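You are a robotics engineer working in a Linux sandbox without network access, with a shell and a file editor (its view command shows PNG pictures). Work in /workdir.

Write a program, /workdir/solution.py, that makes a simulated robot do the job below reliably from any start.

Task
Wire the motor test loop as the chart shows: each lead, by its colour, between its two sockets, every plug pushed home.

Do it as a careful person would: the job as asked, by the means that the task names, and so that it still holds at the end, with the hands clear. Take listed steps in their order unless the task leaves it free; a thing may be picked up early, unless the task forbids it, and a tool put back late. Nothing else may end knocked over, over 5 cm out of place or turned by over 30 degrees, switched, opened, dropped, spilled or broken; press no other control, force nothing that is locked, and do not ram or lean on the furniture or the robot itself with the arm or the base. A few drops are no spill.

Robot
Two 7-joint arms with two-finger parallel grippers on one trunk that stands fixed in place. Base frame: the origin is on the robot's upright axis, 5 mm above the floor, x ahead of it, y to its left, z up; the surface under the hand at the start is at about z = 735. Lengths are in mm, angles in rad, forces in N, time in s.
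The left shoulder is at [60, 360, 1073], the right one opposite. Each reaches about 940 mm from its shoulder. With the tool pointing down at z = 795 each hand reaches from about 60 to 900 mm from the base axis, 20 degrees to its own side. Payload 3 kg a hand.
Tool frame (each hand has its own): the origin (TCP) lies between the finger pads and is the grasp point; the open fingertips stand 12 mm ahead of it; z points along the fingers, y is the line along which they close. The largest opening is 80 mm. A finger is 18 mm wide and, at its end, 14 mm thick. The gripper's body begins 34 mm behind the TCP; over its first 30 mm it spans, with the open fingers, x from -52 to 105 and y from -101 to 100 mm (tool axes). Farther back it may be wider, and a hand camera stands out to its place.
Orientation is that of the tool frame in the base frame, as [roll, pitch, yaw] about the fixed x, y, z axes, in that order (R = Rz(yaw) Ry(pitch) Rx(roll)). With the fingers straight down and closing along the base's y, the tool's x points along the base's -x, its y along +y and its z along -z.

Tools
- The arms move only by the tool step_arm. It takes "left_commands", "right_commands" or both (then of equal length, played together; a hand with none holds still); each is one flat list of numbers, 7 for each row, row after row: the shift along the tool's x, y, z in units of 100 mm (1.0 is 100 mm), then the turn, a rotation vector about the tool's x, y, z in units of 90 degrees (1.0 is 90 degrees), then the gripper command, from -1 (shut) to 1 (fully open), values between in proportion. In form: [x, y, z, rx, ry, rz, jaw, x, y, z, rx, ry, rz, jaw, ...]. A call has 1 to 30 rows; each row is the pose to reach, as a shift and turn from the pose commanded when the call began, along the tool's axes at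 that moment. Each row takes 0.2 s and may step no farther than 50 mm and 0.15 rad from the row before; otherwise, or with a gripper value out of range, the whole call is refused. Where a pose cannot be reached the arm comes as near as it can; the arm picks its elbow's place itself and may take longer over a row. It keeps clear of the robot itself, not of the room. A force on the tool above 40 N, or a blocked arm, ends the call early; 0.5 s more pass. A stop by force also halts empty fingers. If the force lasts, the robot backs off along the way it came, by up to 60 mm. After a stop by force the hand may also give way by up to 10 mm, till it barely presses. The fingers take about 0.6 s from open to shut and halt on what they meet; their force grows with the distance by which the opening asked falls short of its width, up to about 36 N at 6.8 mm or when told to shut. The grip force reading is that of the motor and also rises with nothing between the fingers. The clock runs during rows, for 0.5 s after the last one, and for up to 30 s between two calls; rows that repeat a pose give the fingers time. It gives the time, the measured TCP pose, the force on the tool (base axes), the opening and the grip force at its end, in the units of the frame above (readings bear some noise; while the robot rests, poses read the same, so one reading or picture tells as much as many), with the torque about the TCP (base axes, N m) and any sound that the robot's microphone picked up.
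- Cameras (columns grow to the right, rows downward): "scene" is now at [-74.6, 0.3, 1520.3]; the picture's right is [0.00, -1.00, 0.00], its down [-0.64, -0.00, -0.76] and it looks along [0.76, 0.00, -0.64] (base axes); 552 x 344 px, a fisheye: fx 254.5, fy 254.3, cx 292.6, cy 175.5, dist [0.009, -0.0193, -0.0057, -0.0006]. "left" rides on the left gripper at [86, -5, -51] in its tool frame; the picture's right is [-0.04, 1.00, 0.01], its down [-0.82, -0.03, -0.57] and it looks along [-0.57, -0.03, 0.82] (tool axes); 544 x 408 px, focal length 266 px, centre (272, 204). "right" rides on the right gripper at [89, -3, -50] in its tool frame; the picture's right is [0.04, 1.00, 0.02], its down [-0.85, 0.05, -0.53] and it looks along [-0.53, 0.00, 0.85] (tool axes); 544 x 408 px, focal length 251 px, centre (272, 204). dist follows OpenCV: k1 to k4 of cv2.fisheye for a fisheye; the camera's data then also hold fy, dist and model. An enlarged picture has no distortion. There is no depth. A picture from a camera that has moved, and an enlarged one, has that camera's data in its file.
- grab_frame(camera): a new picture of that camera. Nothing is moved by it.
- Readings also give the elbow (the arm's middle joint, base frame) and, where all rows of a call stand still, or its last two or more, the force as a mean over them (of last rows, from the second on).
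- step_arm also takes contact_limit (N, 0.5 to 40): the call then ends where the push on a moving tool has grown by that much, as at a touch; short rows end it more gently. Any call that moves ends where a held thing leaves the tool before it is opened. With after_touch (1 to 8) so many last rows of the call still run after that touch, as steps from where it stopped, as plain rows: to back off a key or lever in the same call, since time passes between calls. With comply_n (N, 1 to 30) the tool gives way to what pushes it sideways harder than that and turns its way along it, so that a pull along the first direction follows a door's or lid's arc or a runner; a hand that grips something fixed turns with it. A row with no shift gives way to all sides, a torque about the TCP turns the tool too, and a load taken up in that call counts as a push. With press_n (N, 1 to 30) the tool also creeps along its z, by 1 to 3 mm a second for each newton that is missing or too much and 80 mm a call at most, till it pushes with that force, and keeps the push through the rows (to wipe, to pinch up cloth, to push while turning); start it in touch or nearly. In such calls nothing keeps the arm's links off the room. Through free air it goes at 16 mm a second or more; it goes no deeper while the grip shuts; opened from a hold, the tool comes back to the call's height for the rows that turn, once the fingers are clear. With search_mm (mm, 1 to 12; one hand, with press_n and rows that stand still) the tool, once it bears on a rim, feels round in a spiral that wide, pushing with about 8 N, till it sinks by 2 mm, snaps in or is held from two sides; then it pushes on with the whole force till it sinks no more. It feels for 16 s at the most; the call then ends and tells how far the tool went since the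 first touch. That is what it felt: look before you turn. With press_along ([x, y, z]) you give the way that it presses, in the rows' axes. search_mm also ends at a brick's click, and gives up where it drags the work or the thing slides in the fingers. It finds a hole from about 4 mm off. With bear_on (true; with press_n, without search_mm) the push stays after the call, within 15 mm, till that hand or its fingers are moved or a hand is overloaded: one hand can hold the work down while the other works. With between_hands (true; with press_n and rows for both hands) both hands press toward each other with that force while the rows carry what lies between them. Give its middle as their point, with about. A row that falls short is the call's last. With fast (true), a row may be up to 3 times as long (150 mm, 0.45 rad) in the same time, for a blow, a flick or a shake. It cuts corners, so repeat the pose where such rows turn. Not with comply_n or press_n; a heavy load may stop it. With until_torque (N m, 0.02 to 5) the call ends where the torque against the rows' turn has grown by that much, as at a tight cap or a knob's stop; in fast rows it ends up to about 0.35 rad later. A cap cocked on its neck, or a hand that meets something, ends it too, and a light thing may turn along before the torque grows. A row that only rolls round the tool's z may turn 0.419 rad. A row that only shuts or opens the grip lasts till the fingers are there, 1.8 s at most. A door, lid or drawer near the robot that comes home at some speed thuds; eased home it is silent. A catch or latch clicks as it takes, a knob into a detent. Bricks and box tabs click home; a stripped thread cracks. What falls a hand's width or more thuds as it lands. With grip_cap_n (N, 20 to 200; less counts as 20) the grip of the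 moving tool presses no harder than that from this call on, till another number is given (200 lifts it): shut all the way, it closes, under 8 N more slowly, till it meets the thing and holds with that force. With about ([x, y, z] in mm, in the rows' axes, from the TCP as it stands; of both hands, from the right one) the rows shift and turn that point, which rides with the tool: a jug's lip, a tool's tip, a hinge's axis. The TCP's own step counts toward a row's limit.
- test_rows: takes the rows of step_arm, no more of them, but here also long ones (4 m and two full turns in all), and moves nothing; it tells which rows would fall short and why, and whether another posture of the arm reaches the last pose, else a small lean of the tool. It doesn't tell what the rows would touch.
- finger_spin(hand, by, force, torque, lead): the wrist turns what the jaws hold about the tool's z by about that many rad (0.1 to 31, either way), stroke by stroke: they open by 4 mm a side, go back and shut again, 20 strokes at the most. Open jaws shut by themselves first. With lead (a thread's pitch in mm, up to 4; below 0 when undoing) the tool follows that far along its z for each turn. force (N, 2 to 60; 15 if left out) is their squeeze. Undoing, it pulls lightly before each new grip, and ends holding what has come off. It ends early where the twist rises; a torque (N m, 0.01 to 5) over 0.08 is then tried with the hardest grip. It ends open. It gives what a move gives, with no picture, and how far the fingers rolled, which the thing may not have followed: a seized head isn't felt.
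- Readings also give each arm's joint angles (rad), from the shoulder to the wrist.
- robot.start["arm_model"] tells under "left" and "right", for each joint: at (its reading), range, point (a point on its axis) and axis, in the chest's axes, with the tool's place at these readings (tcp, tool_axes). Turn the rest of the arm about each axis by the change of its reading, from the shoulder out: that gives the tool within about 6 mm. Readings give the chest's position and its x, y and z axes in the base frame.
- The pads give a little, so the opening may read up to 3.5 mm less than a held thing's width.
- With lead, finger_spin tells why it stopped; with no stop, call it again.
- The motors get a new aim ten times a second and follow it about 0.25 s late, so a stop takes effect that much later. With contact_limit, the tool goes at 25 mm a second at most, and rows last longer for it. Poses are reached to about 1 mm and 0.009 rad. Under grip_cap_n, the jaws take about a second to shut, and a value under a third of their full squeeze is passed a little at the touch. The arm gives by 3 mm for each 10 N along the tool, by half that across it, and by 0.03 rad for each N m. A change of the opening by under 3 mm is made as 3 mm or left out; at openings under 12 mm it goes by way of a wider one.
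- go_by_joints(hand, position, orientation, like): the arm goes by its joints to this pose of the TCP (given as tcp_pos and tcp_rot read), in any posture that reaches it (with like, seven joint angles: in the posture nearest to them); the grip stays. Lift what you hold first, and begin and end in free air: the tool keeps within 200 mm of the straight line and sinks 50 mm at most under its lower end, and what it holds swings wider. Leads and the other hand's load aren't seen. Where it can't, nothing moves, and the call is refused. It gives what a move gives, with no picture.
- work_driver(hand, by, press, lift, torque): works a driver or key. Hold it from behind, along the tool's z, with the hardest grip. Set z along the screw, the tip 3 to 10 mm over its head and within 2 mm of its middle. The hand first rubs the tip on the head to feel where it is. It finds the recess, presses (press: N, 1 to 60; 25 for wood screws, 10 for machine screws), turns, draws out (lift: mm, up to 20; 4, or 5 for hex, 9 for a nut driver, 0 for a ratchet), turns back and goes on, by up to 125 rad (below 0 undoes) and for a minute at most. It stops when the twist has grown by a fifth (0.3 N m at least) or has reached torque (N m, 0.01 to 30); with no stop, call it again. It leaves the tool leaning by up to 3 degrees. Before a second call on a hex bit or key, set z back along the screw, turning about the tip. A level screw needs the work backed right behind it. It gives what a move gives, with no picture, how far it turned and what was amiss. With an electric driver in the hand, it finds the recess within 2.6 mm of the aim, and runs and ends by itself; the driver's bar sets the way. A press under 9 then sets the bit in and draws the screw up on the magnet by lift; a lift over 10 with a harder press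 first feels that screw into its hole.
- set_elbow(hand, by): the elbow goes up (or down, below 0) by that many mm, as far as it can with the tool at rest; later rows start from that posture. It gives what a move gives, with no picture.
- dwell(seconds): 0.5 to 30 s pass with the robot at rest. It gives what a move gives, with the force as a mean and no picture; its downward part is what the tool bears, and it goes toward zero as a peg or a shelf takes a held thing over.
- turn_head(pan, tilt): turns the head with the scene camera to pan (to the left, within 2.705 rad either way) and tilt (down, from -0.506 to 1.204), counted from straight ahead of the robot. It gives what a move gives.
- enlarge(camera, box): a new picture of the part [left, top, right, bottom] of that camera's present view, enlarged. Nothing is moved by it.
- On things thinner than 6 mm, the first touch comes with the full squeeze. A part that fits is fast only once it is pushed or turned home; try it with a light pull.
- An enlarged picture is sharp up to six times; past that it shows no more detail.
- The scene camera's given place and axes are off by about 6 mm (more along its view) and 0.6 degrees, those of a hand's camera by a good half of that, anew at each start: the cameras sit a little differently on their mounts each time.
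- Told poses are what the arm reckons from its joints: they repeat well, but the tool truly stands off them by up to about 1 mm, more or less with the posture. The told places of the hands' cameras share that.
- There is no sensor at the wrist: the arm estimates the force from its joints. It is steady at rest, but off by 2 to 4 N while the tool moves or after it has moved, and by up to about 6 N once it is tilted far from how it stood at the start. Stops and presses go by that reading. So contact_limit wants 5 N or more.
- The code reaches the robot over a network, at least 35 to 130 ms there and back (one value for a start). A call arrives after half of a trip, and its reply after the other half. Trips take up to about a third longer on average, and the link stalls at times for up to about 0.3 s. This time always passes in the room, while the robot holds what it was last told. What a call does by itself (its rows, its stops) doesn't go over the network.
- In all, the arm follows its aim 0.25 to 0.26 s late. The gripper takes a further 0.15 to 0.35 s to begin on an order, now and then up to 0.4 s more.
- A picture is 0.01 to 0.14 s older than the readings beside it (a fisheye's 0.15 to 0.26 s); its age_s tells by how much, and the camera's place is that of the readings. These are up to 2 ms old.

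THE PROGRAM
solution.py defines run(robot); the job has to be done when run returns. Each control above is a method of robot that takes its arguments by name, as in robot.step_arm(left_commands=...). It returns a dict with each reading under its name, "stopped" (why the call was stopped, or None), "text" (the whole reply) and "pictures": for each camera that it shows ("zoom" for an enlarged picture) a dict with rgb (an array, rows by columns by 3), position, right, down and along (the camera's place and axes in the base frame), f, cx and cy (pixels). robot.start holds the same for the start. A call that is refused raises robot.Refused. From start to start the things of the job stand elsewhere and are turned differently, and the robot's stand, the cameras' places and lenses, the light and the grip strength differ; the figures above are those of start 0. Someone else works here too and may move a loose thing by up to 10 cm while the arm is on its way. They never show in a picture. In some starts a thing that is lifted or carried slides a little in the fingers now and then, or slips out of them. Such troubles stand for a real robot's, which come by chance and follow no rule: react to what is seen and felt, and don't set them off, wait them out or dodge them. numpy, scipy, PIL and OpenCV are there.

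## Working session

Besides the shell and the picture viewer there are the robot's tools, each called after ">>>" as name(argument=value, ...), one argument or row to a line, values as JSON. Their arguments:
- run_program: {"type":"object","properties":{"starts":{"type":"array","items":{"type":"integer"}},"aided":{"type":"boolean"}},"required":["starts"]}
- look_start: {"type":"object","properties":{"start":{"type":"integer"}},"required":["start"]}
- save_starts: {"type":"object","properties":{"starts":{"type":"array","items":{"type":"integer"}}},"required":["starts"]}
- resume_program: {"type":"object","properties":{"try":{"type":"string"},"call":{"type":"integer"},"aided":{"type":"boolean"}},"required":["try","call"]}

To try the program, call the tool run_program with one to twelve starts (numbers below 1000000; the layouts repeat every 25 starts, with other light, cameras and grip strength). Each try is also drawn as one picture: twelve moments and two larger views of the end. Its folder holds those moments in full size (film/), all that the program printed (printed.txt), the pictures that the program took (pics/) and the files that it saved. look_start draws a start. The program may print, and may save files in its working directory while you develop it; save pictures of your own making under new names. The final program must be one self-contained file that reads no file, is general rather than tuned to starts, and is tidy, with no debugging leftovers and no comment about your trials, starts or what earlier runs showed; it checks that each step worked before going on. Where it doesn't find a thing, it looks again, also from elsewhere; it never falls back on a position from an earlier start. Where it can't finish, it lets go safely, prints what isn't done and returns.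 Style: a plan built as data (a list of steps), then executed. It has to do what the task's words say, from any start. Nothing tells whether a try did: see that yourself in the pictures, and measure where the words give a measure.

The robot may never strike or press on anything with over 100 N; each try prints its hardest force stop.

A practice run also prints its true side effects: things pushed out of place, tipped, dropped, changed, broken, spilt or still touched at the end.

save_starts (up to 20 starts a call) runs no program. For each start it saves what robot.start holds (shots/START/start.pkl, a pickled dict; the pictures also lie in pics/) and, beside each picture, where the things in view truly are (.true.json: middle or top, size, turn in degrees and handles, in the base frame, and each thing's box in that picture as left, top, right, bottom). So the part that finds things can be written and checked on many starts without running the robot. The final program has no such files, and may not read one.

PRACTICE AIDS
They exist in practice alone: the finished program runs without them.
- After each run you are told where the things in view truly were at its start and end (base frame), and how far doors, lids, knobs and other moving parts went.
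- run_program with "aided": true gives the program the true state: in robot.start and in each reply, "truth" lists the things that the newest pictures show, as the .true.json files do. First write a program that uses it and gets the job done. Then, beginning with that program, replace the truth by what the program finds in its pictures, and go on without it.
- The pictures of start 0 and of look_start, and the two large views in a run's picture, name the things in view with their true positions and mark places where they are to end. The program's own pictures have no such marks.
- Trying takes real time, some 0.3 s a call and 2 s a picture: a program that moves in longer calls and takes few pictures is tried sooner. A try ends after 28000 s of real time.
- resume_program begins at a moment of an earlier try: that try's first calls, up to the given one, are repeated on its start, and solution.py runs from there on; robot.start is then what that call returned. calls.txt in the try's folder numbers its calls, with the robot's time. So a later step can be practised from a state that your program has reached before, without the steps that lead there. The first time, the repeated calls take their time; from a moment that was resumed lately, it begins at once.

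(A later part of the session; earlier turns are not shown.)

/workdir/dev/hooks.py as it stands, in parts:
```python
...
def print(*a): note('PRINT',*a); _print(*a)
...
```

```bash
cd /workdir && for s in 6 10 11 13 14 16; do echo "=== $s"; grep -n -A9 "REFUSED" runs/022_start$s/trace.txt | grep -E "saw|== |reply" | cut -c1-220 | head -9; done; sed -n 415,424p runs/022_start11/calls.txt | cut -c1-300; ls runs/022_start11
```

```text
=== 6
53-290  541   reply 1 (right hand): the force on the tool changed by as much as was asked; the commanded pose now l {} [-0.2, 1.3, -2.2] 9.0
54-301  553 == p71 red L at [-66, 118] lead -14 hand 166 tilt 0 op 15 front 72 cost 0.2/3.7 -> lay [-74, 144] 0
55-301  553    saw [([-97, 42], 16, 0.88)] [[-97, 42, 5, 88], [-15, 108, 32, 89]]
59-321  578 == p75 red L at [-73, 120] lead -14 hand 166 tilt 0 op 15 front 81 cost 0.3/3.9 -> lay [-74, 144] 0
60-321  578    saw [([-98, 42], 16, 0.88)] [[-97, 42, 5, 88], [-15, 108, 31, 91]]
110-505  893   reply 1 (right hand): the force on the tool changed by as much as was asked; the commanded pose now l {} [0.4, 2.4, 1.3] 9.0
111-516  903 == p116 blue R at [-67, -240] lead -10 hand -190 tilt 0 op 15 front 75 cost 0.2/4.2 -> lay [-74, -204] 0
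112-516  903    saw [] [[-10, -22, 31, 90]]
116-536  929 == p120 blue R at [-49, -242] lead -5 hand -185 tilt -15 op 15 front 57 cost 0.4/4.2 -> lay [-74, -204] 0
=== 10
44-295  578   reply 1 (left hand): the force on the tool changed by as much as was asked; the commanded pose now li {} [-0.7, 0.4, 1.3] 9.4
45-306  588 == p88 red L at [-126, 195] lead 35 hand 35 tilt 30 op 22 front 19 cost 0.0/0.3 -> socket 3 top [-103, 190] land [-205, 350] 52
46-306  588    saw [([-120, 199], 35, 0.87)] [[-119, 200, 6, 86]]
49-316  620   reply 20 (left hand): the force on the tool changed by as much as was asked; the commanded pose now l {} [1.5, -2.1, -4.0] 9.6
51-331  640 == p92 red L at [-131, 229] lead -18 hand -18 tilt 30 op 16 front 19 cost 2.7/3.0 -> socket 3 top [-103, 230] land [-215, 360] 56
=== 11
83-420  848   reply 1 (right hand): the force on the tool changed by as much as was asked; the commanded pose now l {} [-3.2, 1.0, 0.8] 9.3
84-431  858 == p100 blue R at [-155, -188] lead -55 hand -55 tilt 0 op 15 front 181 cost 1.7/6.7 -> lay [-203, -224] -100
85-431  858    saw [] [[-14, -236, 32, 91], [-11, -23, 33, 90]]
88-441  875   reply 5 (right hand): the force on the tool changed by as much as was asked; the commanded pose now l {} [1.5, -1.9, -2.1] 1.2
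90-455  889 == p104 blue R at [-144, -217] lead -33 hand -33 tilt 0 op 15 front 157 cost 1.4/5.3 -> lay [-153, -308] -80
214-921 1552   reply 1 (right hand): the force on the tool changed by as much as was asked; the commanded pose now l {} [-4.0, -0.2, -1.4] 9.6
=== 13
37-205  376   reply 1 (left hand): the force on the tool changed by as much as was asked; the commanded pose now li {} [-0.7, 0.7, 1.4] 9.8
38-216  386 == p54 red L at [-59, 243] lead 0 hand 180 tilt 0 op 15 front 65 cost 0.1/3.5 -> lay [-86, 315] 20
39-216  386    saw [] [[-15, 237, 33, 89]]
43-236  411 == p58 red L at [-78, 243] lead 5 hand 185 tilt 0 op 15 front 84 cost 0.3/3.9 -> lay [-112, 305] 40
44-236  411    saw [] [[-15, 237, 33, 89]]
=== 14
19-120  237   reply 1 (left hand): the force on the tool changed by as much as was asked; the commanded pose now li {} [-2.7, 0.7, 0.0] 9.8
20-131  248 == p36 black L at [-63, 295] lead 4 hand 184 tilt 0 op 15 front 71 cost 0.2/3.9 -> lay [-174, 379] 60
21-131  248    saw [] [[-14, 283, 34, 89], [-11, 23, 33, 90]]
25-151  272 == p40 black L at [-51, 295] lead 0 hand 180 tilt -15 op 15 front 59 cost 1.2/4.9 -> lay [-174, 379] 60
26-151  272    saw [] [[-14, 284, 33, 89], [-11, 23, 33, 90]]
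145-633 1008   reply 1 (left hand): the force on the tool changed by as much as was asked; the commanded pose now li {} [-1.0, -1.4, 1.2] 9.8
146-644 1018 == p135 red L at [-60, 248] lead -4 hand 176 tilt 0 op 15 front 65 cost 0.1/3.7 -> lay [-174, 379] 60
147-644 1018    saw [] [[-11, 106, 33, 90], [-15, 236, 33, 89]]
151-664 1043 == p139 black L at [-71, 300] lead 7 hand 187 tilt 0 op 15 front 79 cost 0.3/4.0 -> lay [-174, 379] 60
=== 16
12- 88  156   reply 1 (right hand): the force on the tool changed by as much as was asked; the commanded pose now l {} [-2.8, -1.1, 0.9] 9.2
13- 99  166 == p30 black L at [-120, 149] lead 23 hand 23 tilt 30 op 22 front 19 cost 0.0/0.9 -> socket 0 top [-103, 150] land [-135, 120] -26
14- 99  166    saw [([-113, 153], 23, 0.93)] [[-113, 154, 5, 88], [-17, 25, 33, 89]]
17-109  201   reply 20 (left hand): the force on the tool changed by as much as was asked; the commanded pose now l {} [0.4, 1.8, -4.6] 9.5
19-124  222 == p34 black L at [-114, 151] lead 34 hand 34 tilt 44 op 22 front 19 cost 1.4/2.1 -> socket 0 top [-103, 150] land [-135, 120] -26
218-974 1594   reply 1 (right hand): the force on the tool changed by as much as was asked; the commanded pose now l {} [-1.9, -1.4, -2.1] 9.5
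219-985 1604 == p216 blue R at [-177, -263] lead -24 hand -24 tilt 30 op 22 front 19 cost 0.0/0.3 -> socket 5 top [-103, -260] land [-145, -310] -43
220-985 1604    saw [([-169, -266], -23, 0.9)] [[-15, -23, 33, 89]]
223-995 1634   reply 17 (right hand): the force on the tool changed by as much as was asked; the commanded pose now  {} [0.9, 2.8, -5.3] 9.5
415 823.4 s step_arm
416 825.7 s step_arm
417 843.4 s step_arm
418 846.4 s step_arm
419 847.7 s step_arm
420 849.0 s step_arm
421 850.2 s step_arm
422 851.1 s step_arm
423 852.7 s step_arm
424 853.7 s step_arm
calls.txt
film
film.png
log.pkl
map020.png
map023.png
map024.png
map027.png
map028.png
map034.png
map035.png
map041.png
map042.png
map045.png
map046.png
map052.png
map053.png
map059.png
map060.png
map066.png
map067.png
map073.png
map074.png
map080.png
map081.png
map087.png
map088.png
map094.png
map095.png
map100.png
map101.png
map104.png
map105.png
map108.png
map109.png
map112.png
map113.png
map116.png
map117.png
map120.png
map121.png
map124.png
map125.png
map128.png
map129.png
map132.png
map133.png
map136.png
map137.png
map140.png
map141.png
map144.png
map145.png
map148.png
map149.png
map152.png
map153.png
map156.png
map157.png
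map160.png
map161.png
map164.png
map165.png
map168.png
map169.png
map172.png
map173.png
map176.png
map177.png
map180.png
map181.png
map184.png
map185.png
map188.png
map189.png
map194.png
map197.png
map200.png
pics
printed.txt
solution.py
trace.txt
```

```bash
cd /workdir && ls runs; grep -n -E "PUSH_FORCE|def push" -A0 runs/017_start0/solution.py runs/020_start1/solution.py; cat dev/e30.py; grep -n "def plug_in" -A75 runs/020_start1/solution.py | sed -n 1,100p
```

```text
002_start1
004_start0
005_start0
006_start0
007_start0
008_start0
009_start12
009_start15
009_start17
009_start4
009_start7
009_start9
010_start0
012_start0
013_start0
013_start1
014_start0
015_start0
015_start15
017_start0
017_start4
017_start7
018_start0
019_start0
020_start1
020_start12
020_start15
020_start17
020_start2
020_start3
020_start4
020_start9
021_start2
022_start10
022_start11
022_start13
022_start14
022_start16
022_start5
022_start6
022_start8
runs/017_start0/solution.py:1196:TOUCH_FORCE, SNAG_FORCE, PUSH_FORCE = 6, 9, 27
--
runs/017_start0/solution.py:1517:        arm.press(self.inward, PUSH_FORCE, search_mm=5)
--
runs/017_start0/solution.py:1539:    def push_home(self, arm, number, gap):
--
runs/017_start0/solution.py:1546:        arm.press(self.inward, PUSH_FORCE + 3)
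--
runs/020_start1/solution.py:1201:TOUCH_FORCE, SNAG_FORCE, SEARCH_FORCE, ROCK_FORCE, PUSH_FORCE = 6, 9, 9, 14, 27
--
runs/020_start1/solution.py:1548:        arm.press(self.inward, PUSH_FORCE)
--
runs/020_start1/solution.py:1570:    def push_home(self, arm, number, gap):
--
runs/020_start1/solution.py:1577:        arm.press(self.inward, PUSH_FORCE + 3)
--
runs/020_start1/solution.py:1725:    global PUSH_FORCE
runs/020_start1/solution.py:1726:    PUSH_FORCE=7 if len(j.seated)<2 else 27
--
runs/020_start1/solution.py:1728:    finally: PUSH_FORCE=27
_ins=Job.insert
def _weak(j,arm,home):
    global PUSH_FORCE
    PUSH_FORCE=7 if len(j.seated)<2 else 27
    try: return _ins(j,arm,home)
    finally: PUSH_FORCE=27
Job.insert=_weak
1499:    def plug_in(self, arm, lead, number, front):
1500-        """Push the plug in the hand home. front is its barrel's front as taken, in the tool's axes."""
1501-        standoff, socket = arm.aim, self.sight_socket(arm, number)
1502-        for lift in (0, 4.5, -4.5):
1503-            view = arm.look(arm.to_base(front) - 10 * self.inward, 2.5)
1504-            seen = fit_plug(view, lead.colour, arm.to_base(front), self.bench.heading, NOSE_OUTLINE, 12)
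1505-            if seen is None or not -5 < (seen - arm.to_base(front)) @ self.inward < 10:
1506-                raise Setback("the plug does not sit well in the fingers")
1507-            home = replace(standoff, position=socket + lift * UP - standoff.axes @ (arm.to_tool(seen) * [1, 0, 1]))
1508-            snaps = arm.heard("snap")
1509-            if self.insert(arm, home):
1510-                arm.set_opening(19)
1511-                arm.move(arm.aim.shifted(22 * UP - 6 * self.inward), step=8)
1512-                if not self.check_seat(arm, lead, number, snapped=arm.heard("snap") > snaps):
1513-                    raise Setback("the plug is not home in its socket")
1514-                return
1515-            arm.move(arm.aim.shifted(-30 * self.inward), step=4)
1516-            arm.move(standoff, step=15)
1517-        raise Setback("the plug does not go in")
1518-
1519-    def sight_socket(self, arm, number):
1520-        """A socket's place, bettered by a look from where the hand is."""
1521-        socket = self.sockets_for[arm][number]
1522-        view = arm.look(socket, 2.5)
1523-        seen = find_socket(view, socket, self.bench.heading, number % 2, 6)
1524-        if seen is None:
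1525-            return socket
1526-        ray = view.rays(view.project(seen))
1527-        return view.origin + ray * ((socket - view.origin) @ ray)
1528-
1529-    def insert(self, arm, home):
1530-        """Feel the pin into its hole, rock it if it binds, and push; tells whether it is well in."""
1531-        def short():
1532-            return (home.position - arm.position) @ self.inward
1533-
1534-        arm.move(home.shifted(-(PIN + 22) * self.inward), step=15)
1535-        for gap in (12, 4):
1536-            arm.move(home.shifted(-(PIN + gap) * self.inward), step=2.5)
1537-            arm.take_measured_as_aim()
1538-        snaps = arm.heard("snap")
1539-        arm.try_move(home, step=1.5, contact_limit=TOUCH_FORCE)
1540-        if short() > SPRING_STROKE:
1541-            arm.press(self.inward, SEARCH_FORCE, rows=3, search_mm=5)
1542-        for lift in (-4, -4, 12, 4):
1543-            if SPRING_STROKE < short() < PIN - 2.5:
1544-                arm.press(self.inward, ROCK_FORCE, rows=8, lift=lift)
1545-        if short() > SPRING_STROKE:
1546-            return False
1547-        in_line = length(home.position - short() * self.inward - arm.position) < 3
1548-        arm.press(self.inward, PUSH_FORCE)
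1549-        return arm.heard("snap") > snaps or in_line
1550-
1551-    def seat_pose(self, arm, number, back, height, tilt):
1552-        """A pose facing a socket, back from it and above it."""
1553-        position = self.sockets_for[arm][number] - back * self.inward + height * UP
1554-        return Pose(position, arm.wrist_heading(self.bench.heading, position), tilt)
1555-
1556-    def check_seat(self, arm, lead, number, snapped=True):
1557-        """See whether a socket has the lead's plug, push that home if it is not, and note the result."""
1558-        socket, is_home = self.sockets_for[arm][number], False
1559-        for pushes in range(3):
1560-            self.reach(arm, self.seat_pose(arm, number, 60, 55, np.radians(40)), 40)
1561-            view = arm.look(socket - 20 * self.inward, 3)
1562-            front = fit_plug(view, lead.colour, socket - 5 * self.inward, self.bench.heading, TAIL_OUTLINE, 9)
1563-            is_home = front is not None and (socket - front) @ self.inward < 2.2 and (snapped or pushes > 0)
1564-            if is_home or front is None:
1565-                break
1566-            self.push_home(arm, number, (socket - front) @ self.inward)
1567-        lead.seated = [other for other in lead.seated if other != number] + [number] * int(is_home)
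1568-        return is_home
1569-
1570-    def push_home(self, arm, number, gap):
1571-        """Take a plug that stands out by its cone, and push against the back of its barrel."""
1572-        tilt = PLUG_TILTS[0]
1573-        pose = self.seat_pose(arm, number, gap + BARREL + 14, finger_drop(tilt) - PLUG_RADIUS - 3, tilt)
1574-        arm.move(pose.shifted(25 * UP), opening=20)
```

```bash
cd /workdir && grep -h -E "insert|PUSH" runs/017_start*/trace.txt | cut -c1-200 | head -40;  grep -h -E "push " runs/022_start*/trace.txt | awk '{print $4}' | sort | uniq -c
```

```text
 86  157    insert p27 True [-0.2  0.   0.1]
114  196    insert p34 True [-0.9 -0.   1.2]
144  265    insert p41 True [-0.   0.3  1. ]
172  310    insert p48 False [-10.    0.7   1.3]
180  329    insert p49 False [-10.    1.3  -2.9]
188  349    insert p50 False [-9.9 -0.2  5.1]
222  404    insert p56 True [0.5 0.3 0.1]
252  469    insert p63 True [0.6 0.  0.3]
280  506    insert p70 True [-0.2  0.2  1.1]
311  572    insert p77 True [-0.  -0.1  0.5]
339  615    insert p84 True [0.2 0.2 0.6]
 64  116    insert p23 True [ 5.6 -0.3 -0.8]
114  199    insert p34 False [-2.1 -0.2  3.2]
149  260    insert p41 True [ 6.1  0.2 -0.3]
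180  333    insert p48 True [ 0.6 -0.1  1.1]
208  393    insert p55 False [-3.6 -0.7 -1.2]
243  450    insert p62 True [-1.4  0.6 -2.2]
274  532    insert p69 False [-3.3  0.4  0.9]
282  548    insert p70 True [ 1.2  0.2 -4.7]
310  590    insert p77 True [6.5 0.3 0. ]
340  659    insert p84 True [ 2.3 -0.4  0.3]
368  704    insert p91 True [1.2 0.  0.2]
557  981    insert p138 True [ 1.1 -0.5  0.8]
610 1090    insert p149 True [0.7 0.2 0.8]
659 1150    insert p165 True [5.6 0.6 1.6]
 88  161    insert p28 True [ 0.2  1.1 -0.3]
138  228    insert p39 True [ 0.8  0.7 -1.1]
168  298    insert p46 True [-0.2 -0.3  1.3]
196  342    insert p53 True [ 0.4 -0.2  0.7]
227  411    insert p60 True [ 0.7  0.9 -0.2]
255  456    insert p67 True [ 0.7 -0.1  0.8]
454  795    insert p105 True [ 0.8  1.1 -1. ]
482  839    insert p112 True [ 0.5  1.1 -0.3]
534  942    insert p123 False [-3.2 -0.5 -0.8]
542  968    insert p124 False [-14.3   4.3   3.7]
550  995    insert p125 True [ 0.5 -0.   6.4]
578 1038    insert p132 True [ 0.1  1.2 -0.9]
     59 True
```

```bash
cd /workdir && cat dev/e21.py; cat dev/xlib.py | head -70; cat runs/021_start2/solution.py | tail -30; cat runs/021_start2/printed.txt | cut -c1-400 | head -30
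```

```text
def _run(robot):
    job=Job(robot)
    for s in PREPARATION: execute(job,s)
    b=job.bench
    def tr(tag,arm,c):
        robot.grab_frame(camera='scene'); note(tag,b.local(arm.position).round(),arm.force,_tp(job,c))
    for colour,side,T,th,sock in (('blue',1,(-240,-290),-90,5),('red',0,(-100,236),0,3),('yellow',1,(-250,-250),-120,2)):
      try:
        arm=job.arms[side]
        sv=job.survey(); pl=Planner(b,sv,job.skyline,Lead(colour,[4 if side else 5],None,[]),0)
        plugs=sv.plugs(colour)[:2]
        note('len',[sv.cord(colour,p.front)[2].max() for p in plugs])
        p=sorted(plugs,key=lambda p:-arm.side*p.front[1])[0]
        g=[g for g in pl.barrel_grasps(sv,[arm],p) if g.can_plug]
        if not g: note('no grasp',colour); continue
        t=job.look_closely(g[0]); p=sorted(t.plugs(colour),key=lambda q:length(q.front-p.front))[0]
        g=[g for g in pl.barrel_grasps(t,[arm],p) if g.can_plug][0]
        held=job.take(g)
        u=np.clip(b.local(g.point)[1],-280,280); tilt=g.pose.tilt
        P=lambda x,y,z: Pose(b.world([x,y,z]),b.heading,tilt)
        path=interpolate([arm.aim,g.pose.shifted(50*UP),P(-90,u,480)],70,9)
        for q in path:
            ok=arm.try_move(q,step=20,contact_limit=9); tr('lift %s'%ok,arm,colour)
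        hang=b.world([-160,u,250]); job.head.look(hang,2.0)
        robot.dwell(seconds=1); tr('dwell',arm,colour)
        arm.move(P(T[0]+70,T[1],480),step=12); tr('over',arm,colour); robot.dwell(seconds=.6); tr('over',arm,colour)
        G=b.local(b.sockets[sock])[:2]+[-110,0]; A=np.array([T[0]+70,T[1]]); d=-along(np.radians(th))[:2]
        lam=min(np.arange(40,400,5),key=lambda l:abs(l+length(A+l*d-G)-380)); K=A+lam*d
        note('lam',lam,K,G)
        arm.move(P(*A,450),step=10)
        for q in interpolate([arm.aim,P(*K,450-lam),P(*G,65)],85):
            arm.move(q,step=14); tr('land',arm,colour)
        job.head.look(b.world([-150,T[1]*.7,0]),4)
        job.plug_in(arm,colour,sock,held)
      except Setback as e: note('setback',e); job.let_go(arm)
    job.survey()
import numpy as np, pickle, time, cv2
from scipy.spatial.transform import Rotation as Rot
UP=np.array([0,0,1.])
def frame(psi,t,roll=0.):
    d=np.array([np.cos(psi),np.sin(psi),0.])
    z=np.sin(t)*d-np.cos(t)*UP; x=np.cos(t)*d+np.sin(t)*UP
    return Rot.from_rotvec(roll*d).as_matrix()@np.column_stack([x,np.cross(z,x),z])
def proj(p,X):
    v=np.asarray(X,float)-p['position']; a,b,c=v@p['right'],v@p['down'],v@p['along']
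    if p.get('model')=='fisheye':
        r=np.hypot(a,b); th=np.arctan2(r,c); k=p['dist']; td=th*(1+k[0]*th**2+k[1]*th**4+k[2]*th**6+k[3]*th**8)
        return np.stack([p['cx']+p['f']*td*a/r,p['cy']+p['fy']*td*b/r],-1)
    return np.stack([p['cx']+p['f']*a/c,p['cy']+p['f']*b/c],-1)
class X:
    def __init__(s,robot):
        s.r=robot; s.last=robot.start; s.psi={'left':np.pi,'right':-np.pi}; s.t={'left':0.,'right':0.}
        s.jaw={'left':80.,'right':80.}; s.log={}; s.mount={}; s.cam={}
        for h in('left','right'):
            if h in robot.start['pictures']:
                p=robot.start['pictures'][h]
            else: p=robot.grab_frame(camera=h)['pictures'][h]
            P,R=s.pose(h)
            s.mount[h]=(R.T@(p['position']-P),R.T@np.column_stack([p['right'],p['down'],p['along']])); s.cam[h]=p
    def pose(s,h): return np.array(s.last[h+'_tcp_pos']),Rot.from_euler('xyz',s.last[h+'_tcp_rot']).as_matrix()
    def rows(s,h,poses,jaw=None,**kw):
        if jaw is not None: s.jaw[h]=jaw
        P,R=s.pose(h); c=[]
        for p,r in poses: c+=list(R.T@(p-P)/100)+list(Rot.from_matrix(R.T@r).as_rotvec()/(np.pi/2))+[s.jaw[h]/40-1]
        s.last=s.r.step_arm(**{h+'_commands':[float(v) for v in c]},**kw)
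        if s.last['stopped']: print('STOP',s.last['stopped'])
        return s.last
    def go(s,h,p,psi=None,t=None,jaw=None,step=40,**kw):
        psi=s.psi[h] if psi is None else psi; t=s.t[h] if t is None else t
        P,R=s.pose(h); p=np.array(p,float)
        n=int(max(np.linalg.norm(p-P)/step,np.hypot(psi-s.psi[h],t-s.t[h])/0.12))+1
        poses=[(P+(p-P)*a,frame(s.psi[h]+(psi-s.psi[h])*a,s.t[h]+(t-s.t[h])*a)) for a in np.arange(1,n+1)/n]
        s.psi[h]=psi; s.t[h]=t
        for i in range(0,n,24):
            r=s.rows(h,poses[i:i+24],jaw,**kw)
            if r['stopped']: break
        P,R=s.pose(h)
        e=np.linalg.norm(P-p);a=Rot.from_matrix(R.T@frame(psi,t)).magnitude()
        if e>1.5 or a>0.015: print('short',h,p,P,round(a,3))
        return r
    def grip(s,h,jaw,n=1,**kw): return s.rows(h,[s.pose(h)]*n,jaw,**kw)
    def say(s,h,tag=''):
        l=s.last
        ex={k:v for k,v in l.items() if not k.startswith(('left_','right_','chest','head','truth','pictures','text','clock','stopped','left joints','right joints'))}
        print(tag,l['clock'],l[h+'_tcp_pos'],l[h+'_tcp_rot'],'F',l[h+'_wrist_force'],'T',l[h+'_wrist_torque'],'op',l[h+'_opening'],l[h+'_grip_force'],'q',l[h+'_joint angles'],ex)
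    def snap(s,c,tag):
        p=s.r.grab_frame(camera=c); s.truth=p.get('truth'); p=p['pictures'][c]; s.keep(p,tag); s.cam[c]=p; return p
    def keep(s,p,tag):
        s.log[tag]=dict(p,poses={h:s.pose(h) for h in('left','right')},truth=s.truth)
    def camnow(s,c):
        if c=='scene': return s.cam.get('scene') or s.r.start['pictures']['scene']
        P,R=s.pose(c); a,b=s.mount[c]; M=R@b
        return dict(s.cam[c],position=P+R@a,right=M[:,0],down=M[:,1],along=M[:,2])
    def zoom(s,c,Xw,k,tag):
        p=s.camnow(c); u,v=proj(p,Xw); H,W=p['rgb'].shape[:2]
        w,hh=W/k/2,(W if c=='scene' else H)/k/2
        u=np.clip(u,w,W-w); v=np.clip(v,hh,H-hh)
        p=s.r.enlarge(camera=c,box=[float(u-w),float(v-hh),float(u+w),float(v+hh)]); s.truth=p.get('truth'); p=p['pictures']['zoom']; s.keep(p,tag); return p
    def save(s): pickle.dump(s.log,open('log.pkl','wb'))
def run(robot):
    x=X(robot)
    try: exp(x,robot)
    finally: x.save()
import numpy as np
from scipy.spatial.transform import Rotation as Ro
np.set_printoptions(precision=1,suppress=True)
def run(robot):
    r=robot.start; h='left' if r['left_tcp_pos'][2]<r['right_tcp_pos'][2] else 'right'
    R=Ro.from_euler('xyz',r[h+'_tcp_rot']).as_matrix(); p0=np.array(r[h+'_tcp_pos']); i=R[:,2]*[1,1,0]; i/=np.linalg.norm(i); U=np.array([0,0,1.]); B=np.array([i,np.cross(U,i),U])
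    print(B@r[h+'_wrist_force'],r['stopped'])
    def go(tag,d=(0,0,0),n=6,j=-1,**k):
        if 'press_n' in k: k['press_along']=list(i@R)
        q=robot.step_arm(**{h+'_commands':[0,0,0,0,0,0,j]*n},**k)
        print(tag,'%.1f'%q['clock'],B@(q[h+'_tcp_pos']-p0),B@q[h+'_wrist_force'],q.get('heard',''),(q['stopped'] or '')[25:90])
    go('rest',n=3); go('ease',n=8,press_n=4); go('rest',n=3); go('open',n=1,j=-0.52)
[-26.1   1.    8. ] None
rest 372.7 [0. 0. 0.] [-26.1   1.2   8.2]  
ease 374.9 [ 0.   0.  -0.1] [-5.2  0.9  3.6]  
rest 376.1 [ 0.   0.  -0.1] [-5.5  1.1  4.1]  
open 377.5 [-0.1  0.1 -0.2] [-0.7 -0.2  1.1]  
```

```bash
cd /workdir && cat > solution.py <<'E'
import numpy as np
from scipy.spatial.transform import Rotation as Ro
np.set_printoptions(precision=1,suppress=True)
def run(robot):
    r=robot.start; h='left' if r['left_tcp_pos'][2]<r['right_tcp_pos'][2] else 'right'
    R=Ro.from_euler('xyz',r[h+'_tcp_rot']).as_matrix(); p0=np.array(r[h+'_tcp_pos']); i=R[:,2]*[1,1,0]; i/=np.linalg.norm(i); U=np.array([0,0,1.]); B=np.array([i,np.cross(U,i),U])
    print(B@r[h+'_wrist_force'],(B@r[h+'_wrist_torque']).round(2).tolist(),r['stopped'],r['text'][:300])
    def go(tag,d=(0,0,0),n=6,j=-1,**k):
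        if 'press_n' in k: k['press_along']=list(i@R)
        c=[]
        for m in range(n): c+=list((np.array(d)@B)@R/100*min(1,(m+1)/3))+[0,0,0,j]
        q=robot.step_arm(**{h+'_commands':[float(v) for v in c]},**k)
        print(tag,'%.1f'%q['clock'],B@(q[h+'_tcp_pos']-p0),B@q[h+'_wrist_force'],q[h+'_opening'],q.get('heard',''),(q['stopped'] or '')[25:90])
        return 'snap' in str(q.get('heard'))
    (go('26',n=20,press_n=26) or go('30',n=12,press_n=30) or go('30dn',(0,0,-2),n=8,press_n=30) or go('30up',(0,0,4),n=8,press_n=30) or go('30l',(0,2,-2),n=8,press_n=30) or go('30r',(0,-4,0),n=8,press_n=30))
    go('ease',n=8,press_n=4)
E
```

```text
(no output)
```

>>> resume_program(
  try="022_start13",
  call=203,
)

```text
start 13: the program ran to its end; ended at 393 s after 7 calls; force stops 0; side effects: tl red lead b is still touched; picture: runs/023_start13/film.png
truly, at the start (base frame, mm): red test lead middle [626.0, 238.0, 751.0]; red plug middle [581.0, 458.0, 754.0], turned -131.0 degrees; red plug middle [668.0, 11.0, 754.0], turned -144.0 degrees; yellow test lead middle [567.0, 250.0, 753.0]; yellow plug middle [517.0, 468.0, 754.0], turned -26.0 degrees; yellow plug middle [575.0, 40.0, 754.0], turned -53.0 degrees; green test lead middle [679.0, 229.0, 751.0]; green plug middle [661.0, 468.0, 754.0], turned -11.0 degrees; green plug middle [762.0, 2.0, 754.0], turned -7.0 degrees; blue test lead middle [604.0, 101.0, 751.0]; blue plug middle [608.0, 331.0, 754.0], turned -22.0 degrees; blue plug middle [639.0, -134.0, 754.0], turned -171.0 degrees; black test lead middle [727.0, 80.0, 751.0]; black plug middle [695.0, 305.0, 754.0], turned 36.0 degrees; black plug middle [696.0, -155.0, 754.0], turned -171.0 degrees
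truly, at the end (base frame, mm): red test lead middle [613.0, 289.0, 763.0]; red plug middle [746.0, 264.0, 782.0], turned -79.0 degrees; red plug middle [719.0, 390.0, 782.0], turned -75.0 degrees; yellow test lead middle [566.0, 250.0, 752.0]; yellow plug middle [516.0, 470.0, 754.0], turned -23.0 degrees; yellow plug middle [570.0, 45.0, 754.0], turned -79.0 degrees; green test lead middle [676.0, -50.0, 762.0]; green plug middle [783.0, 54.0, 782.0], turned 95.0 degrees; green plug middle [814.0, -120.0, 782.0], turned 103.0 degrees; blue test lead middle [604.0, 100.0, 751.0]; blue plug middle [608.0, 332.0, 754.0], turned -21.0 degrees; blue plug middle [639.0, -135.0, 754.0], turned 10.0 degrees; black test lead middle [727.0, 80.0, 751.0]; black plug middle [696.0, 305.0, 754.0], turned 37.0 degrees; black plug middle [697.0, -155.0, 754.0], turned -171.0 degrees; orange fuse link middle [646.0, 580.0, 761.0], turned -136.0 degrees
truly, parts that move: brown spares box left lid wing turns from 90 (shut) to 0 (open) degrees: 0 at the start, 0 to 0 on the way, 0 at the end; brown spares box lid flap turns from 90 (shut) to 0 (open) degrees: 0 at the start, 0 to 0 on the way, 0 at the end
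[-25.6  12.2  -0.6] [0.1, 0.42, 0.4] None clock: 375.1
left_tcp_pos: [709.5, 387.4, 792.5]
left_tcp_rot: [-3.14, -0.497, 0.185]
left_wrist_force: [-27.4, 7.2, -0.6]
left_mean force: [-26.58, 7.01, -0.53]
left_wrist_torque: [0.02, 0.43, 0.4]
left_opening: 9.8
left_grip_force: 23.9
left_joint angles: [-0.134, 0.703, -0.037, 1.944, -1.237, -0.
26 379.7 [ 0.3 -0.1 -0.1] [-26.   12.4  -0.5] 9.8  
30 382.7 [10.2  0.6  0.5] [-30.7  12.7   1.2] 9.8  
30dn 384.8 [10.3  0.7  0.5] [-32.  13.   5.] 9.8  
30up 387.0 [10.3  0.7  0.5] [-29.6  12.3  -2.8] 9.8  
30l 389.1 [10.3  0.7  0.5] [-28.3   9.    0. ] 9.8  
30r 391.3 [10.3  0.7  0.5] [-30.7  15.7   0.6] 9.7  
ease 393.4 [10.1  0.6  0.3] [-3.3 13.2 -4. ] 9.8
```

>>> resume_program(
  try="022_start14",
  call=118,
)

```text
start 14: the program ran to its end; ended at 245 s after 3 calls; force stops 0; side effects: tl black lead a is still touched; picture: runs/024_start14/film.png
truly, at the start (base frame, mm): red test lead middle [697.0, -53.0, 747.0]; red plug middle [655.0, 188.0, 750.0], turned 21.0 degrees; red plug middle [738.0, -293.0, 750.0], turned -172.0 degrees; yellow test lead middle [604.0, -37.0, 747.0]; yellow plug middle [556.0, 169.0, 751.0], turned 37.0 degrees; yellow plug middle [608.0, -260.0, 750.0], turned -136.0 degrees; green test lead middle [726.0, 92.0, 748.0]; green plug middle [700.0, 303.0, 750.0], turned -37.0 degrees; green plug middle [748.0, -144.0, 750.0], turned 175.0 degrees; blue test lead middle [552.0, 26.0, 747.0]; blue plug middle [583.0, 256.0, 750.0], turned 11.0 degrees; blue plug middle [506.0, -185.0, 750.0], turned -132.0 degrees; black test lead middle [694.0, -48.0, 748.0]; black plug middle [730.0, 174.0, 750.0], turned 166.0 degrees; black plug middle [667.0, -258.0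, 750.0], turned -157.0 degrees
truly, at the end (base frame, mm): red test lead middle [696.0, -53.0, 747.0]; red plug middle [655.0, 188.0, 750.0], turned 17.0 degrees; red plug middle [738.0, -293.0, 750.0], turned -172.0 degrees; yellow test lead middle [604.0, -37.0, 747.0]; yellow plug middle [556.0, 170.0, 750.0], turned 16.0 degrees; yellow plug middle [608.0, -261.0, 750.0], turned -137.0 degrees; green test lead middle [718.0, 91.0, 747.0]; green plug middle [700.0, 304.0, 750.0], turned -39.0 degrees; green plug middle [750.0, -147.0, 750.0], turned -175.0 degrees; blue test lead middle [552.0, 27.0, 747.0]; blue plug middle [590.0, 257.0, 750.0], turned 10.0 degrees; blue plug middle [506.0, -185.0, 750.0], turned -133.0 degrees; black test lead middle [670.0, 159.0, 757.0]; black plug middle [788.0, 275.0, 779.0], turned -106.0 degrees; black plug middle [773.0, 16.0, 778.0], turned -95.0 degrees; orange fuse link middle [741.0, 423.0, 758.0], turned -114.0 degrees
truly, parts that move: brown spares box lid flap turns from 90 (shut) to 0 (open) degrees: 0 at the start, 0 to 0 on the way, 0 at the end
[-26.1   4.   -5.3] [-0.14, 0.27, -0.22] None clock: 235.4
left_tcp_pos: [777.9, 276.8, 789.0]
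left_tcp_rot: [3.134, -0.506, -0.051]
left_wrist_force: [-25.8, 5.7, -5.3]
left_mean force: [-24.62, 5.56, -4.96]
left_wrist_torque: [-0.12, 0.28, -0.22]
left_opening: 9.8
left_grip_force: 27.1
left_joint angles: [-0.248, 0.89, 0.312, 1.691, -1.134, 0
26 240.0 [0.1 0.  0. ] [-25.7   3.9  -5.3] 9.8  
30 243.0 [7.  0.3 0.4] [-29.3   2.3  -4. ] 9.8 snap 
ease 245.1 [6.9 0.3 0.5] [-3.7  1.8 -9.8] 9.8
```

>>> resume_program(
  try="022_start16",
  call=86,
)

```text
start 16: the program ran to its end; ended at 168 s after 5 calls; force stops 0; side effects: tl black lead b is still touched; picture: runs/025_start16/film.png
truly, at the start (base frame, mm): red test lead middle [644.0, 32.0, 739.0]; red plug middle [734.0, 232.0, 742.0], turned -163.0 degrees; red plug middle [612.0, -189.0, 742.0], turned -5.0 degrees; yellow test lead middle [591.0, -50.0, 741.0]; yellow plug middle [628.0, 185.0, 742.0], turned 170.0 degrees; yellow plug middle [527.0, -265.0, 742.0], turned -52.0 degrees; green test lead middle [744.0, 42.0, 739.0]; green plug middle [806.0, 268.0, 742.0], turned 27.0 degrees; green plug middle [643.0, -180.0, 742.0], turned 155.0 degrees; blue test lead middle [564.0, -136.0, 739.0]; blue plug middle [566.0, 108.0, 742.0], turned 178.0 degrees; blue plug middle [556.0, -380.0, 742.0], turned 1.0 degrees; black test lead middle [697.0, -88.0, 738.0]; black plug middle [734.0, 154.0, 742.0], turned 168.0 degrees; black plug middle [670.0, -331.0, 742.0], turned -4.0 degrees
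truly, at the end (base frame, mm): red test lead middle [644.0, 32.0, 739.0]; red plug middle [734.0, 232.0, 742.0], turned -163.0 degrees; red plug middle [611.0, -189.0, 742.0], turned -4.0 degrees; yellow test lead middle [589.0, -50.0, 741.0]; yellow plug middle [628.0, 185.0, 742.0], turned -4.0 degrees; yellow plug middle [528.0, -271.0, 742.0], turned -48.0 degrees; green test lead middle [736.0, 45.0, 738.0]; green plug middle [806.0, 268.0, 742.0], turned 26.0 degrees; green plug middle [641.0, -180.0, 742.0], turned 161.0 degrees; blue test lead middle [564.0, -136.0, 739.0]; blue plug middle [566.0, 108.0, 742.0], turned 173.0 degrees; blue plug middle [556.0, -380.0, 742.0], turned 4.0 degrees; black test lead middle [601.0, -51.0, 746.0]; black plug middle [685.0, 38.0, 742.0], turned -81.0 degrees; black plug middle [761.0, -108.0, 770.0], turned -103.0 degrees; wiring chart middle [1027.0, -124.0, 869.0], turned -102.0 degrees
truly, parts that move: brown spares box lid flap turns from 90 (shut) to 0 (open) degrees: 0 at the start, 0 to 0 on the way, 0 at the end
[-24.7  -5.8   4.2] [-0.11, 0.18, -0.13] None clock: 154.1
left_tcp_pos: [519.4, 450.6, 1083.1]
left_tcp_rot: [3.14, 0.004, 1.575]
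left_wrist_force: [0.8, 0.8, -0.8]
left_mean force: [0.73, 0.75, -0.82]
left_wrist_torque: [0.33, 0.17, -0.12]
left_opening: 15.0
left_grip_force: 0.1
left_joint angles: [-0.161, -0.244, -0.033, 2.309, -0.005, 1.077
26 158.7 [ 0.3 -0.   0. ] [-27.3  -6.9   4.8] 9.5  
30 161.7 [ 1.9  0.1 -0.2] [-29.1  -7.6   5.9] 9.5  
30dn 163.9 [ 2.2  0.1 -0.4] [-30.4  -9.    9.8] 9.5  
30up 166.1 [ 8.4 -0.4  0.7] [-27.5  -9.4   2.2] 9.8 snap 
ease 168.3 [ 8.4 -0.6  0.7] [-4.  -1.3 -0.7] 9.5
```

```bash
cd /workdir && python3 - <<'E'
s=open('solution.py').read()
i=s.index("    (go('26',n=20")
s=s[:i]+"""    (go('26c',n=14,press_n=26,comply_n=3) or go('26c',n=14,press_n=26,comply_n=3) or go('30c',n=12,press_n=30,comply_n=3))
    go('ease',n=8,press_n=4,comply_n=3)
"""
open('solution.py','w').write(s)
E
```

```text
(no output)
```

>>> resume_program(
  try="022_start13",
  call=203,
)

```text
start 13: the program ran to its end; ended at 381 s after 2 calls; force stops 0; side effects: tl red lead b is still touched; picture: runs/026_start13/film.png
truly, at the start (base frame, mm): red test lead middle [626.0, 238.0, 751.0]; red plug middle [581.0, 458.0, 754.0], turned -131.0 degrees; red plug middle [668.0, 11.0, 754.0], turned -144.0 degrees; yellow test lead middle [567.0, 250.0, 753.0]; yellow plug middle [517.0, 468.0, 754.0], turned -26.0 degrees; yellow plug middle [575.0, 40.0, 754.0], turned -53.0 degrees; green test lead middle [679.0, 229.0, 751.0]; green plug middle [661.0, 468.0, 754.0], turned -11.0 degrees; green plug middle [762.0, 2.0, 754.0], turned -7.0 degrees; blue test lead middle [604.0, 101.0, 751.0]; blue plug middle [608.0, 331.0, 754.0], turned -22.0 degrees; blue plug middle [639.0, -134.0, 754.0], turned -171.0 degrees; black test lead middle [727.0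, 80.0, 751.0]; black plug middle [695.0, 305.0, 754.0], turned 36.0 degrees; black plug middle [696.0, -155.0, 754.0], turned -171.0 degrees
truly, at the end (base frame, mm): red test lead middle [615.0, 290.0, 764.0]; red plug middle [746.0, 264.0, 782.0], turned -79.0 degrees; red plug middle [723.0, 392.0, 782.0], turned -69.0 degrees; yellow test lead middle [566.0, 250.0, 752.0]; yellow plug middle [570.0, 45.0, 754.0], turned -79.0 degrees; green test lead middle [676.0, -50.0, 762.0]; green plug middle [814.0, -120.0, 782.0], turned 103.0 degrees; blue test lead middle [604.0, 100.0, 751.0]; blue plug middle [608.0, 332.0, 754.0], turned -21.0 degrees; blue plug middle [639.0, -135.0, 754.0], turned 10.0 degrees; black test lead middle [727.0, 80.0, 751.0]; black plug middle [696.0, 305.0, 754.0], turned 37.0 degrees; black plug middle [697.0, -155.0, 754.0], turned -171.0 degrees; wiring chart middle [994.0, 337.0, 881.0], turned -83.0 degrees; black dimmer knob middle [558.0, 619.0, 757.0], turned -57.0 degrees; red indicator module middle [670.0, 698.0, 767.0], turned -55.0 degrees
[-25.6  12.2  -0.6] [0.1, 0.42, 0.4] None clock: 375.1
left_tcp_pos: [709.5, 387.4, 792.5]
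left_tcp_rot: [-3.14, -0.497, 0.185]
left_wrist_force: [-27.4, 7.2, -0.6]
left_mean force: [-26.58, 7.01, -0.53]
left_wrist_torque: [0.02, 0.43, 0.4]
left_opening: 9.8
left_grip_force: 23.9
left_joint angles: [-0.134, 0.703, -0.037, 1.944, -1.237, -0.
26c 378.5 [5.3 1.3 0.1] [-26.5   3.9  -0.9] 9.8 snap 
ease 380.6 [5.3 1.4 0. ] [-4.7  2.9 -1.2] 9.8
```

>>> resume_program(
  try="022_start16",
  call=86,
)

```text
start 16: the program ran to its end; ended at 160 s after 2 calls; force stops 0; side effects: tl black lead b is still touched; picture: runs/027_start16/film.png
truly, at the start (base frame, mm): red test lead middle [644.0, 32.0, 739.0]; red plug middle [734.0, 232.0, 742.0], turned -163.0 degrees; red plug middle [612.0, -189.0, 742.0], turned -5.0 degrees; yellow test lead middle [591.0, -50.0, 741.0]; yellow plug middle [628.0, 185.0, 742.0], turned 170.0 degrees; yellow plug middle [527.0, -265.0, 742.0], turned -52.0 degrees; green test lead middle [744.0, 42.0, 739.0]; green plug middle [806.0, 268.0, 742.0], turned 27.0 degrees; green plug middle [643.0, -180.0, 742.0], turned 155.0 degrees; blue test lead middle [564.0, -136.0, 739.0]; blue plug middle [566.0, 108.0, 742.0], turned 178.0 degrees; blue plug middle [556.0, -380.0, 742.0], turned 1.0 degrees; black test lead middle [697.0, -88.0, 738.0]; black plug middle [734.0, 154.0, 742.0], turned 168.0 degrees; black plug middle [670.0, -331.0, 742.0], turned -4.0 degrees
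truly, at the end (base frame, mm): red test lead middle [644.0, 32.0, 739.0]; red plug middle [734.0, 232.0, 742.0], turned -163.0 degrees; yellow test lead middle [589.0, -50.0, 741.0]; yellow plug middle [628.0, 185.0, 742.0], turned -4.0 degrees; yellow plug middle [528.0, -271.0, 742.0], turned -48.0 degrees; green test lead middle [736.0, 45.0, 738.0]; green plug middle [806.0, 268.0, 742.0], turned 26.0 degrees; blue test lead middle [564.0, -136.0, 739.0]; blue plug middle [566.0, 108.0, 742.0], turned 173.0 degrees; black test lead middle [601.0, -51.0, 746.0]; black plug middle [685.0, 38.0, 742.0], turned -81.0 degrees; black plug middle [761.0, -109.0, 770.0], turned -101.0 degrees; wiring chart middle [1027.0, -124.0, 869.0], turned -102.0 degrees; blue usb module middle [940.0, 242.0, 752.0], turned -160.0 degrees; black dimmer knob middle [758.0, 397.0, 744.0], turned -138.0 degrees; white switch module middle [855.0, 298.0, 754.0], turned -53.0 degrees
[-24.7  -5.8   4.2] [-0.11, 0.18, -0.13] None clock: 154.1
left_tcp_pos: [519.4, 450.6, 1083.1]
left_tcp_rot: [3.14, 0.004, 1.575]
left_wrist_force: [0.8, 0.8, -0.8]
left_mean force: [0.73, 0.75, -0.82]
left_wrist_torque: [0.33, 0.17, -0.12]
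left_opening: 15.0
left_grip_force: 0.1
left_joint angles: [-0.161, -0.244, -0.033, 2.309, -0.005, 1.077
26c 157.5 [ 4.7 -1.3  0.8] [-25.3  -2.7   0.9] 9.2 snap 
ease 159.7 [ 4.6 -1.6  0.8] [-4.   1.9 -1.8] 9.2
```

```bash
cd /workdir && sed -n 1570,1582p runs/020_start1/solution.py; for s in 1 2 3 4 9 12 15 17; do echo "= $s"; grep -h -A5 "PUSH HOME" runs/020_start$s/trace.txt | grep -v -E "== p|saw|do p|^--" | cut -c1-210 | head -12; done
```

```text
    def push_home(self, arm, number, gap):
        """Take a plug that stands out by its cone, and push against the back of its barrel."""
        tilt = PLUG_TILTS[0]
        pose = self.seat_pose(arm, number, gap + BARREL + 14, finger_drop(tilt) - PLUG_RADIUS - 3, tilt)
        arm.move(pose.shifted(25 * UP), opening=20)
        arm.move(pose, step=4, contact_limit=TOUCH_FORCE)
        arm.set_opening(0)
        arm.press(self.inward, PUSH_FORCE + 3)
        arm.set_opening(19)
        arm.move(arm.aim.shifted(25 * UP), step=8)

    def inspect(self):
        """Look at every plug that should be home."""
= 1
 89  154    PUSH HOME 4 0.49999999999999567
 92  159    took rise -0.4 op 8.9 grip 31
 93  162   reply  {'heard': 'snap'} [-28.6, -5.0, 3.0] 9.4
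 97  167    seat p28 4 True 1.5 [[-142, 65, 8, 95], [-10, 22, 31, 91]]
150  249    PUSH HOME 0 2.000000000000012
153  254   reply 1 (left hand): the force on the tool passed its limit at 40 N (the readings are from after the  {} [-3.2, 2.4, 1.0] 1.6
153  254    took rise -0.4 op 1.6 grip 31
158  262    seat p40 0 True -1.8 [[-14, 282, 30, 91], [-10, 21, 31, 90]]
276  485    PUSH HOME 1 3.000000000000002
279  490    took rise 0.1 op 5.2 grip 32
284  499    PUSH HOME 1 2.74999999999996
287  505    took rise 0.1 op 9.0 grip 31
= 2
 90  156    PUSH HOME 3 6.49999999999992
 93  161   reply 1 (left hand): the force on the tool passed its limit at 48 N (the readings are from after the  {} [-2.2, 0.3, 3.3] 0.9
 93  161    took rise 0.4 op 0.9 grip 42
 98  169    PUSH HOME 3 5.99999999999992
101  174    took rise 0.4 op 9.5 grip 42
102  177   reply  {'heard': 'snap'} [-28.4, 7.7, 4.7] 9.5
106  182    seat p30 3 True -0.8 [[-11, 106, 32, 92], [-206, 307, 5, 90]]
136  243    PUSH HOME 1 2.2500000000000093
139  248    took rise 0.2 op 0.0 grip 33
144  256    seat p38 1 True -2.0 [[-11, 106, 33, 90], [-13, 237, 33, 91]]
= 3
 89  158    PUSH HOME 6 5.250000000000033
 92  163    took rise 0.0 op 9.5 grip 28
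 93  166   reply  {'heard': 'snap'} [-26.0, -3.8, 1.7] 9.5
 97  172    seat p28 6 True -0.5 [[-175, -228, 6, 90], [-11, -106, 33, 90]]
126  214    PUSH HOME 9 6.750000000000026
129  218    took rise 0.0 op 9.5 grip 28
130  221   reply  {'heard': 'snap'} [-25.1, 2.5, 2.5] 9.5
134  227    seat p36 9 True -0.7 [[-11, -284, 33, 90], [-11, -107, 33, 90]]
166  310    PUSH HOME 4 4.500000000000042
169  314   reply 1 (right hand): the force on the tool passed its limit at 40 N (the readings are from after the {} [-1.4, -0.5, 1.4] 0.0
169  314    took rise 0.1 op 0.0 grip 22
174  322    PUSH HOME 4 3.7500000000000058
= 4
104  185    PUSH HOME 4 3.0000000000000155
107  190    took rise -0.3 op 8.7 grip 26
108  193   reply  {'heard': 'snap'} [-28.4, 1.3, 2.5] 9.3
112  198    seat p31 4 True 1.5 [[-211, 357, 4, 90], [-10, 23, 31, 90]]
141  240    PUSH HOME 0 4.249999999999988
144  245    took rise -0.1 op 8.4 grip 26
145  248   reply  {'heard': 'snap'} [-20.0, -3.9, 4.1] 9.0
149  253    seat p39 0 True 1.0 [[-11, 282, 31, 90], [-10, 23, 31, 90]]
= 9
140  251    PUSH HOME 3 2.999999999999926
143  256    took rise 0.1 op 1.8 grip 28
148  264    PUSH HOME 3 3.24999999999997
151  269    took rise 0.1 op 9.3 grip 28
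152  272   reply  {'heard': 'snap'} [-31.3, 6.3, 4.6] 9.3
153  274   reply 1 (left hand): the force on the tool passed its limit at 72 N (the readings are from after the  {} [-0.5, 0.3, -1.8] 19.2
156  277    seat p38 3 True 1.3 [[-10, 107, 32, 90]]
210  362    PUSH HOME 1 4.999999999999945
213  367    took rise -0.4 op 8.7 grip 28
214  370   reply  {'heard': 'snap'} [-27.0, -0.7, 3.0] 9.3
218  376    seat p50 1 True 2.0 [[-10, 107, 32, 90], [-10, 237, 32, 91]]
396  725    PUSH HOME 8 4.999999999999951
= 12
159  269    PUSH HOME 4 4.250000000000035
162  274    took rise -0.2 op 1.1 grip 38
167  282    PUSH HOME 4 3.5000000000000537
170  287    took rise -0.2 op 9.2 grip 38
171  290   reply  {'heard': 'snap'} [-27.6, 6.2, 1.7] 9.2
175  296    seat p45 4 True 0.7 [[-183, 390, 5, 90], [-10, 23, 32, 91]]
204  340    PUSH HOME 0 3.499999999999958
207  344    took rise 0.1 op 1.4 grip 38
212  353    PUSH HOME 0 2.999999999999969
215  358    took rise 0.1 op 9.5 grip 38
216  361   reply  {'heard': 'snap'} [-31.2, 0.5, 3.0] 9.5
220  367    seat p54 0 True 0.7 [[-10, 284, 32, 91], [-10, 23, 32, 90]]
= 15
177  305    PUSH HOME 0 5.999999999999959
180  311   reply 1 (left hand): the force on the tool passed its limit at 40 N (the readings are from after the  {} [-0.8, 0.0, 1.8] 1.4
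180  311    took rise -0.4 op 1.4 grip 31
185  319    PUSH HOME 0 6.250000000000013
188  324    took rise -0.4 op 9.6 grip 31
189  327   reply  {'heard': 'snap'} [-27.2, -7.7, 0.5] 9.9
193  333    seat p61 0 True -0.3 [[-169, -54, 5, 90], [-12, 284, 33, 91]]
222  376    PUSH HOME 4 6.749999999999973
225  381   reply 1 (left hand): the force on the tool passed its limit at 43 N (the readings are from after the  {} [-3.8, 0.1, 3.7] 1.7
225  381    took rise -0.4 op 1.7 grip 31
230  389    PUSH HOME 4 6.99999999999998
233  394    took rise -0.4 op 9.6 grip 31
= 17
116  205    PUSH HOME 6 4.25000000000006
119  209    took rise -0.3 op 5.7 grip 35
124  217    PUSH HOME 6 3.5
127  222    took rise -0.3 op 9.1 grip 35
128  225   reply  {'heard': 'snap'} [-32.2, 1.8, 5.9] 9.1
132  231    seat p34 6 True 0.7 [[-10, -107, 32, 91], [-213, -224, 5, 90]]
```

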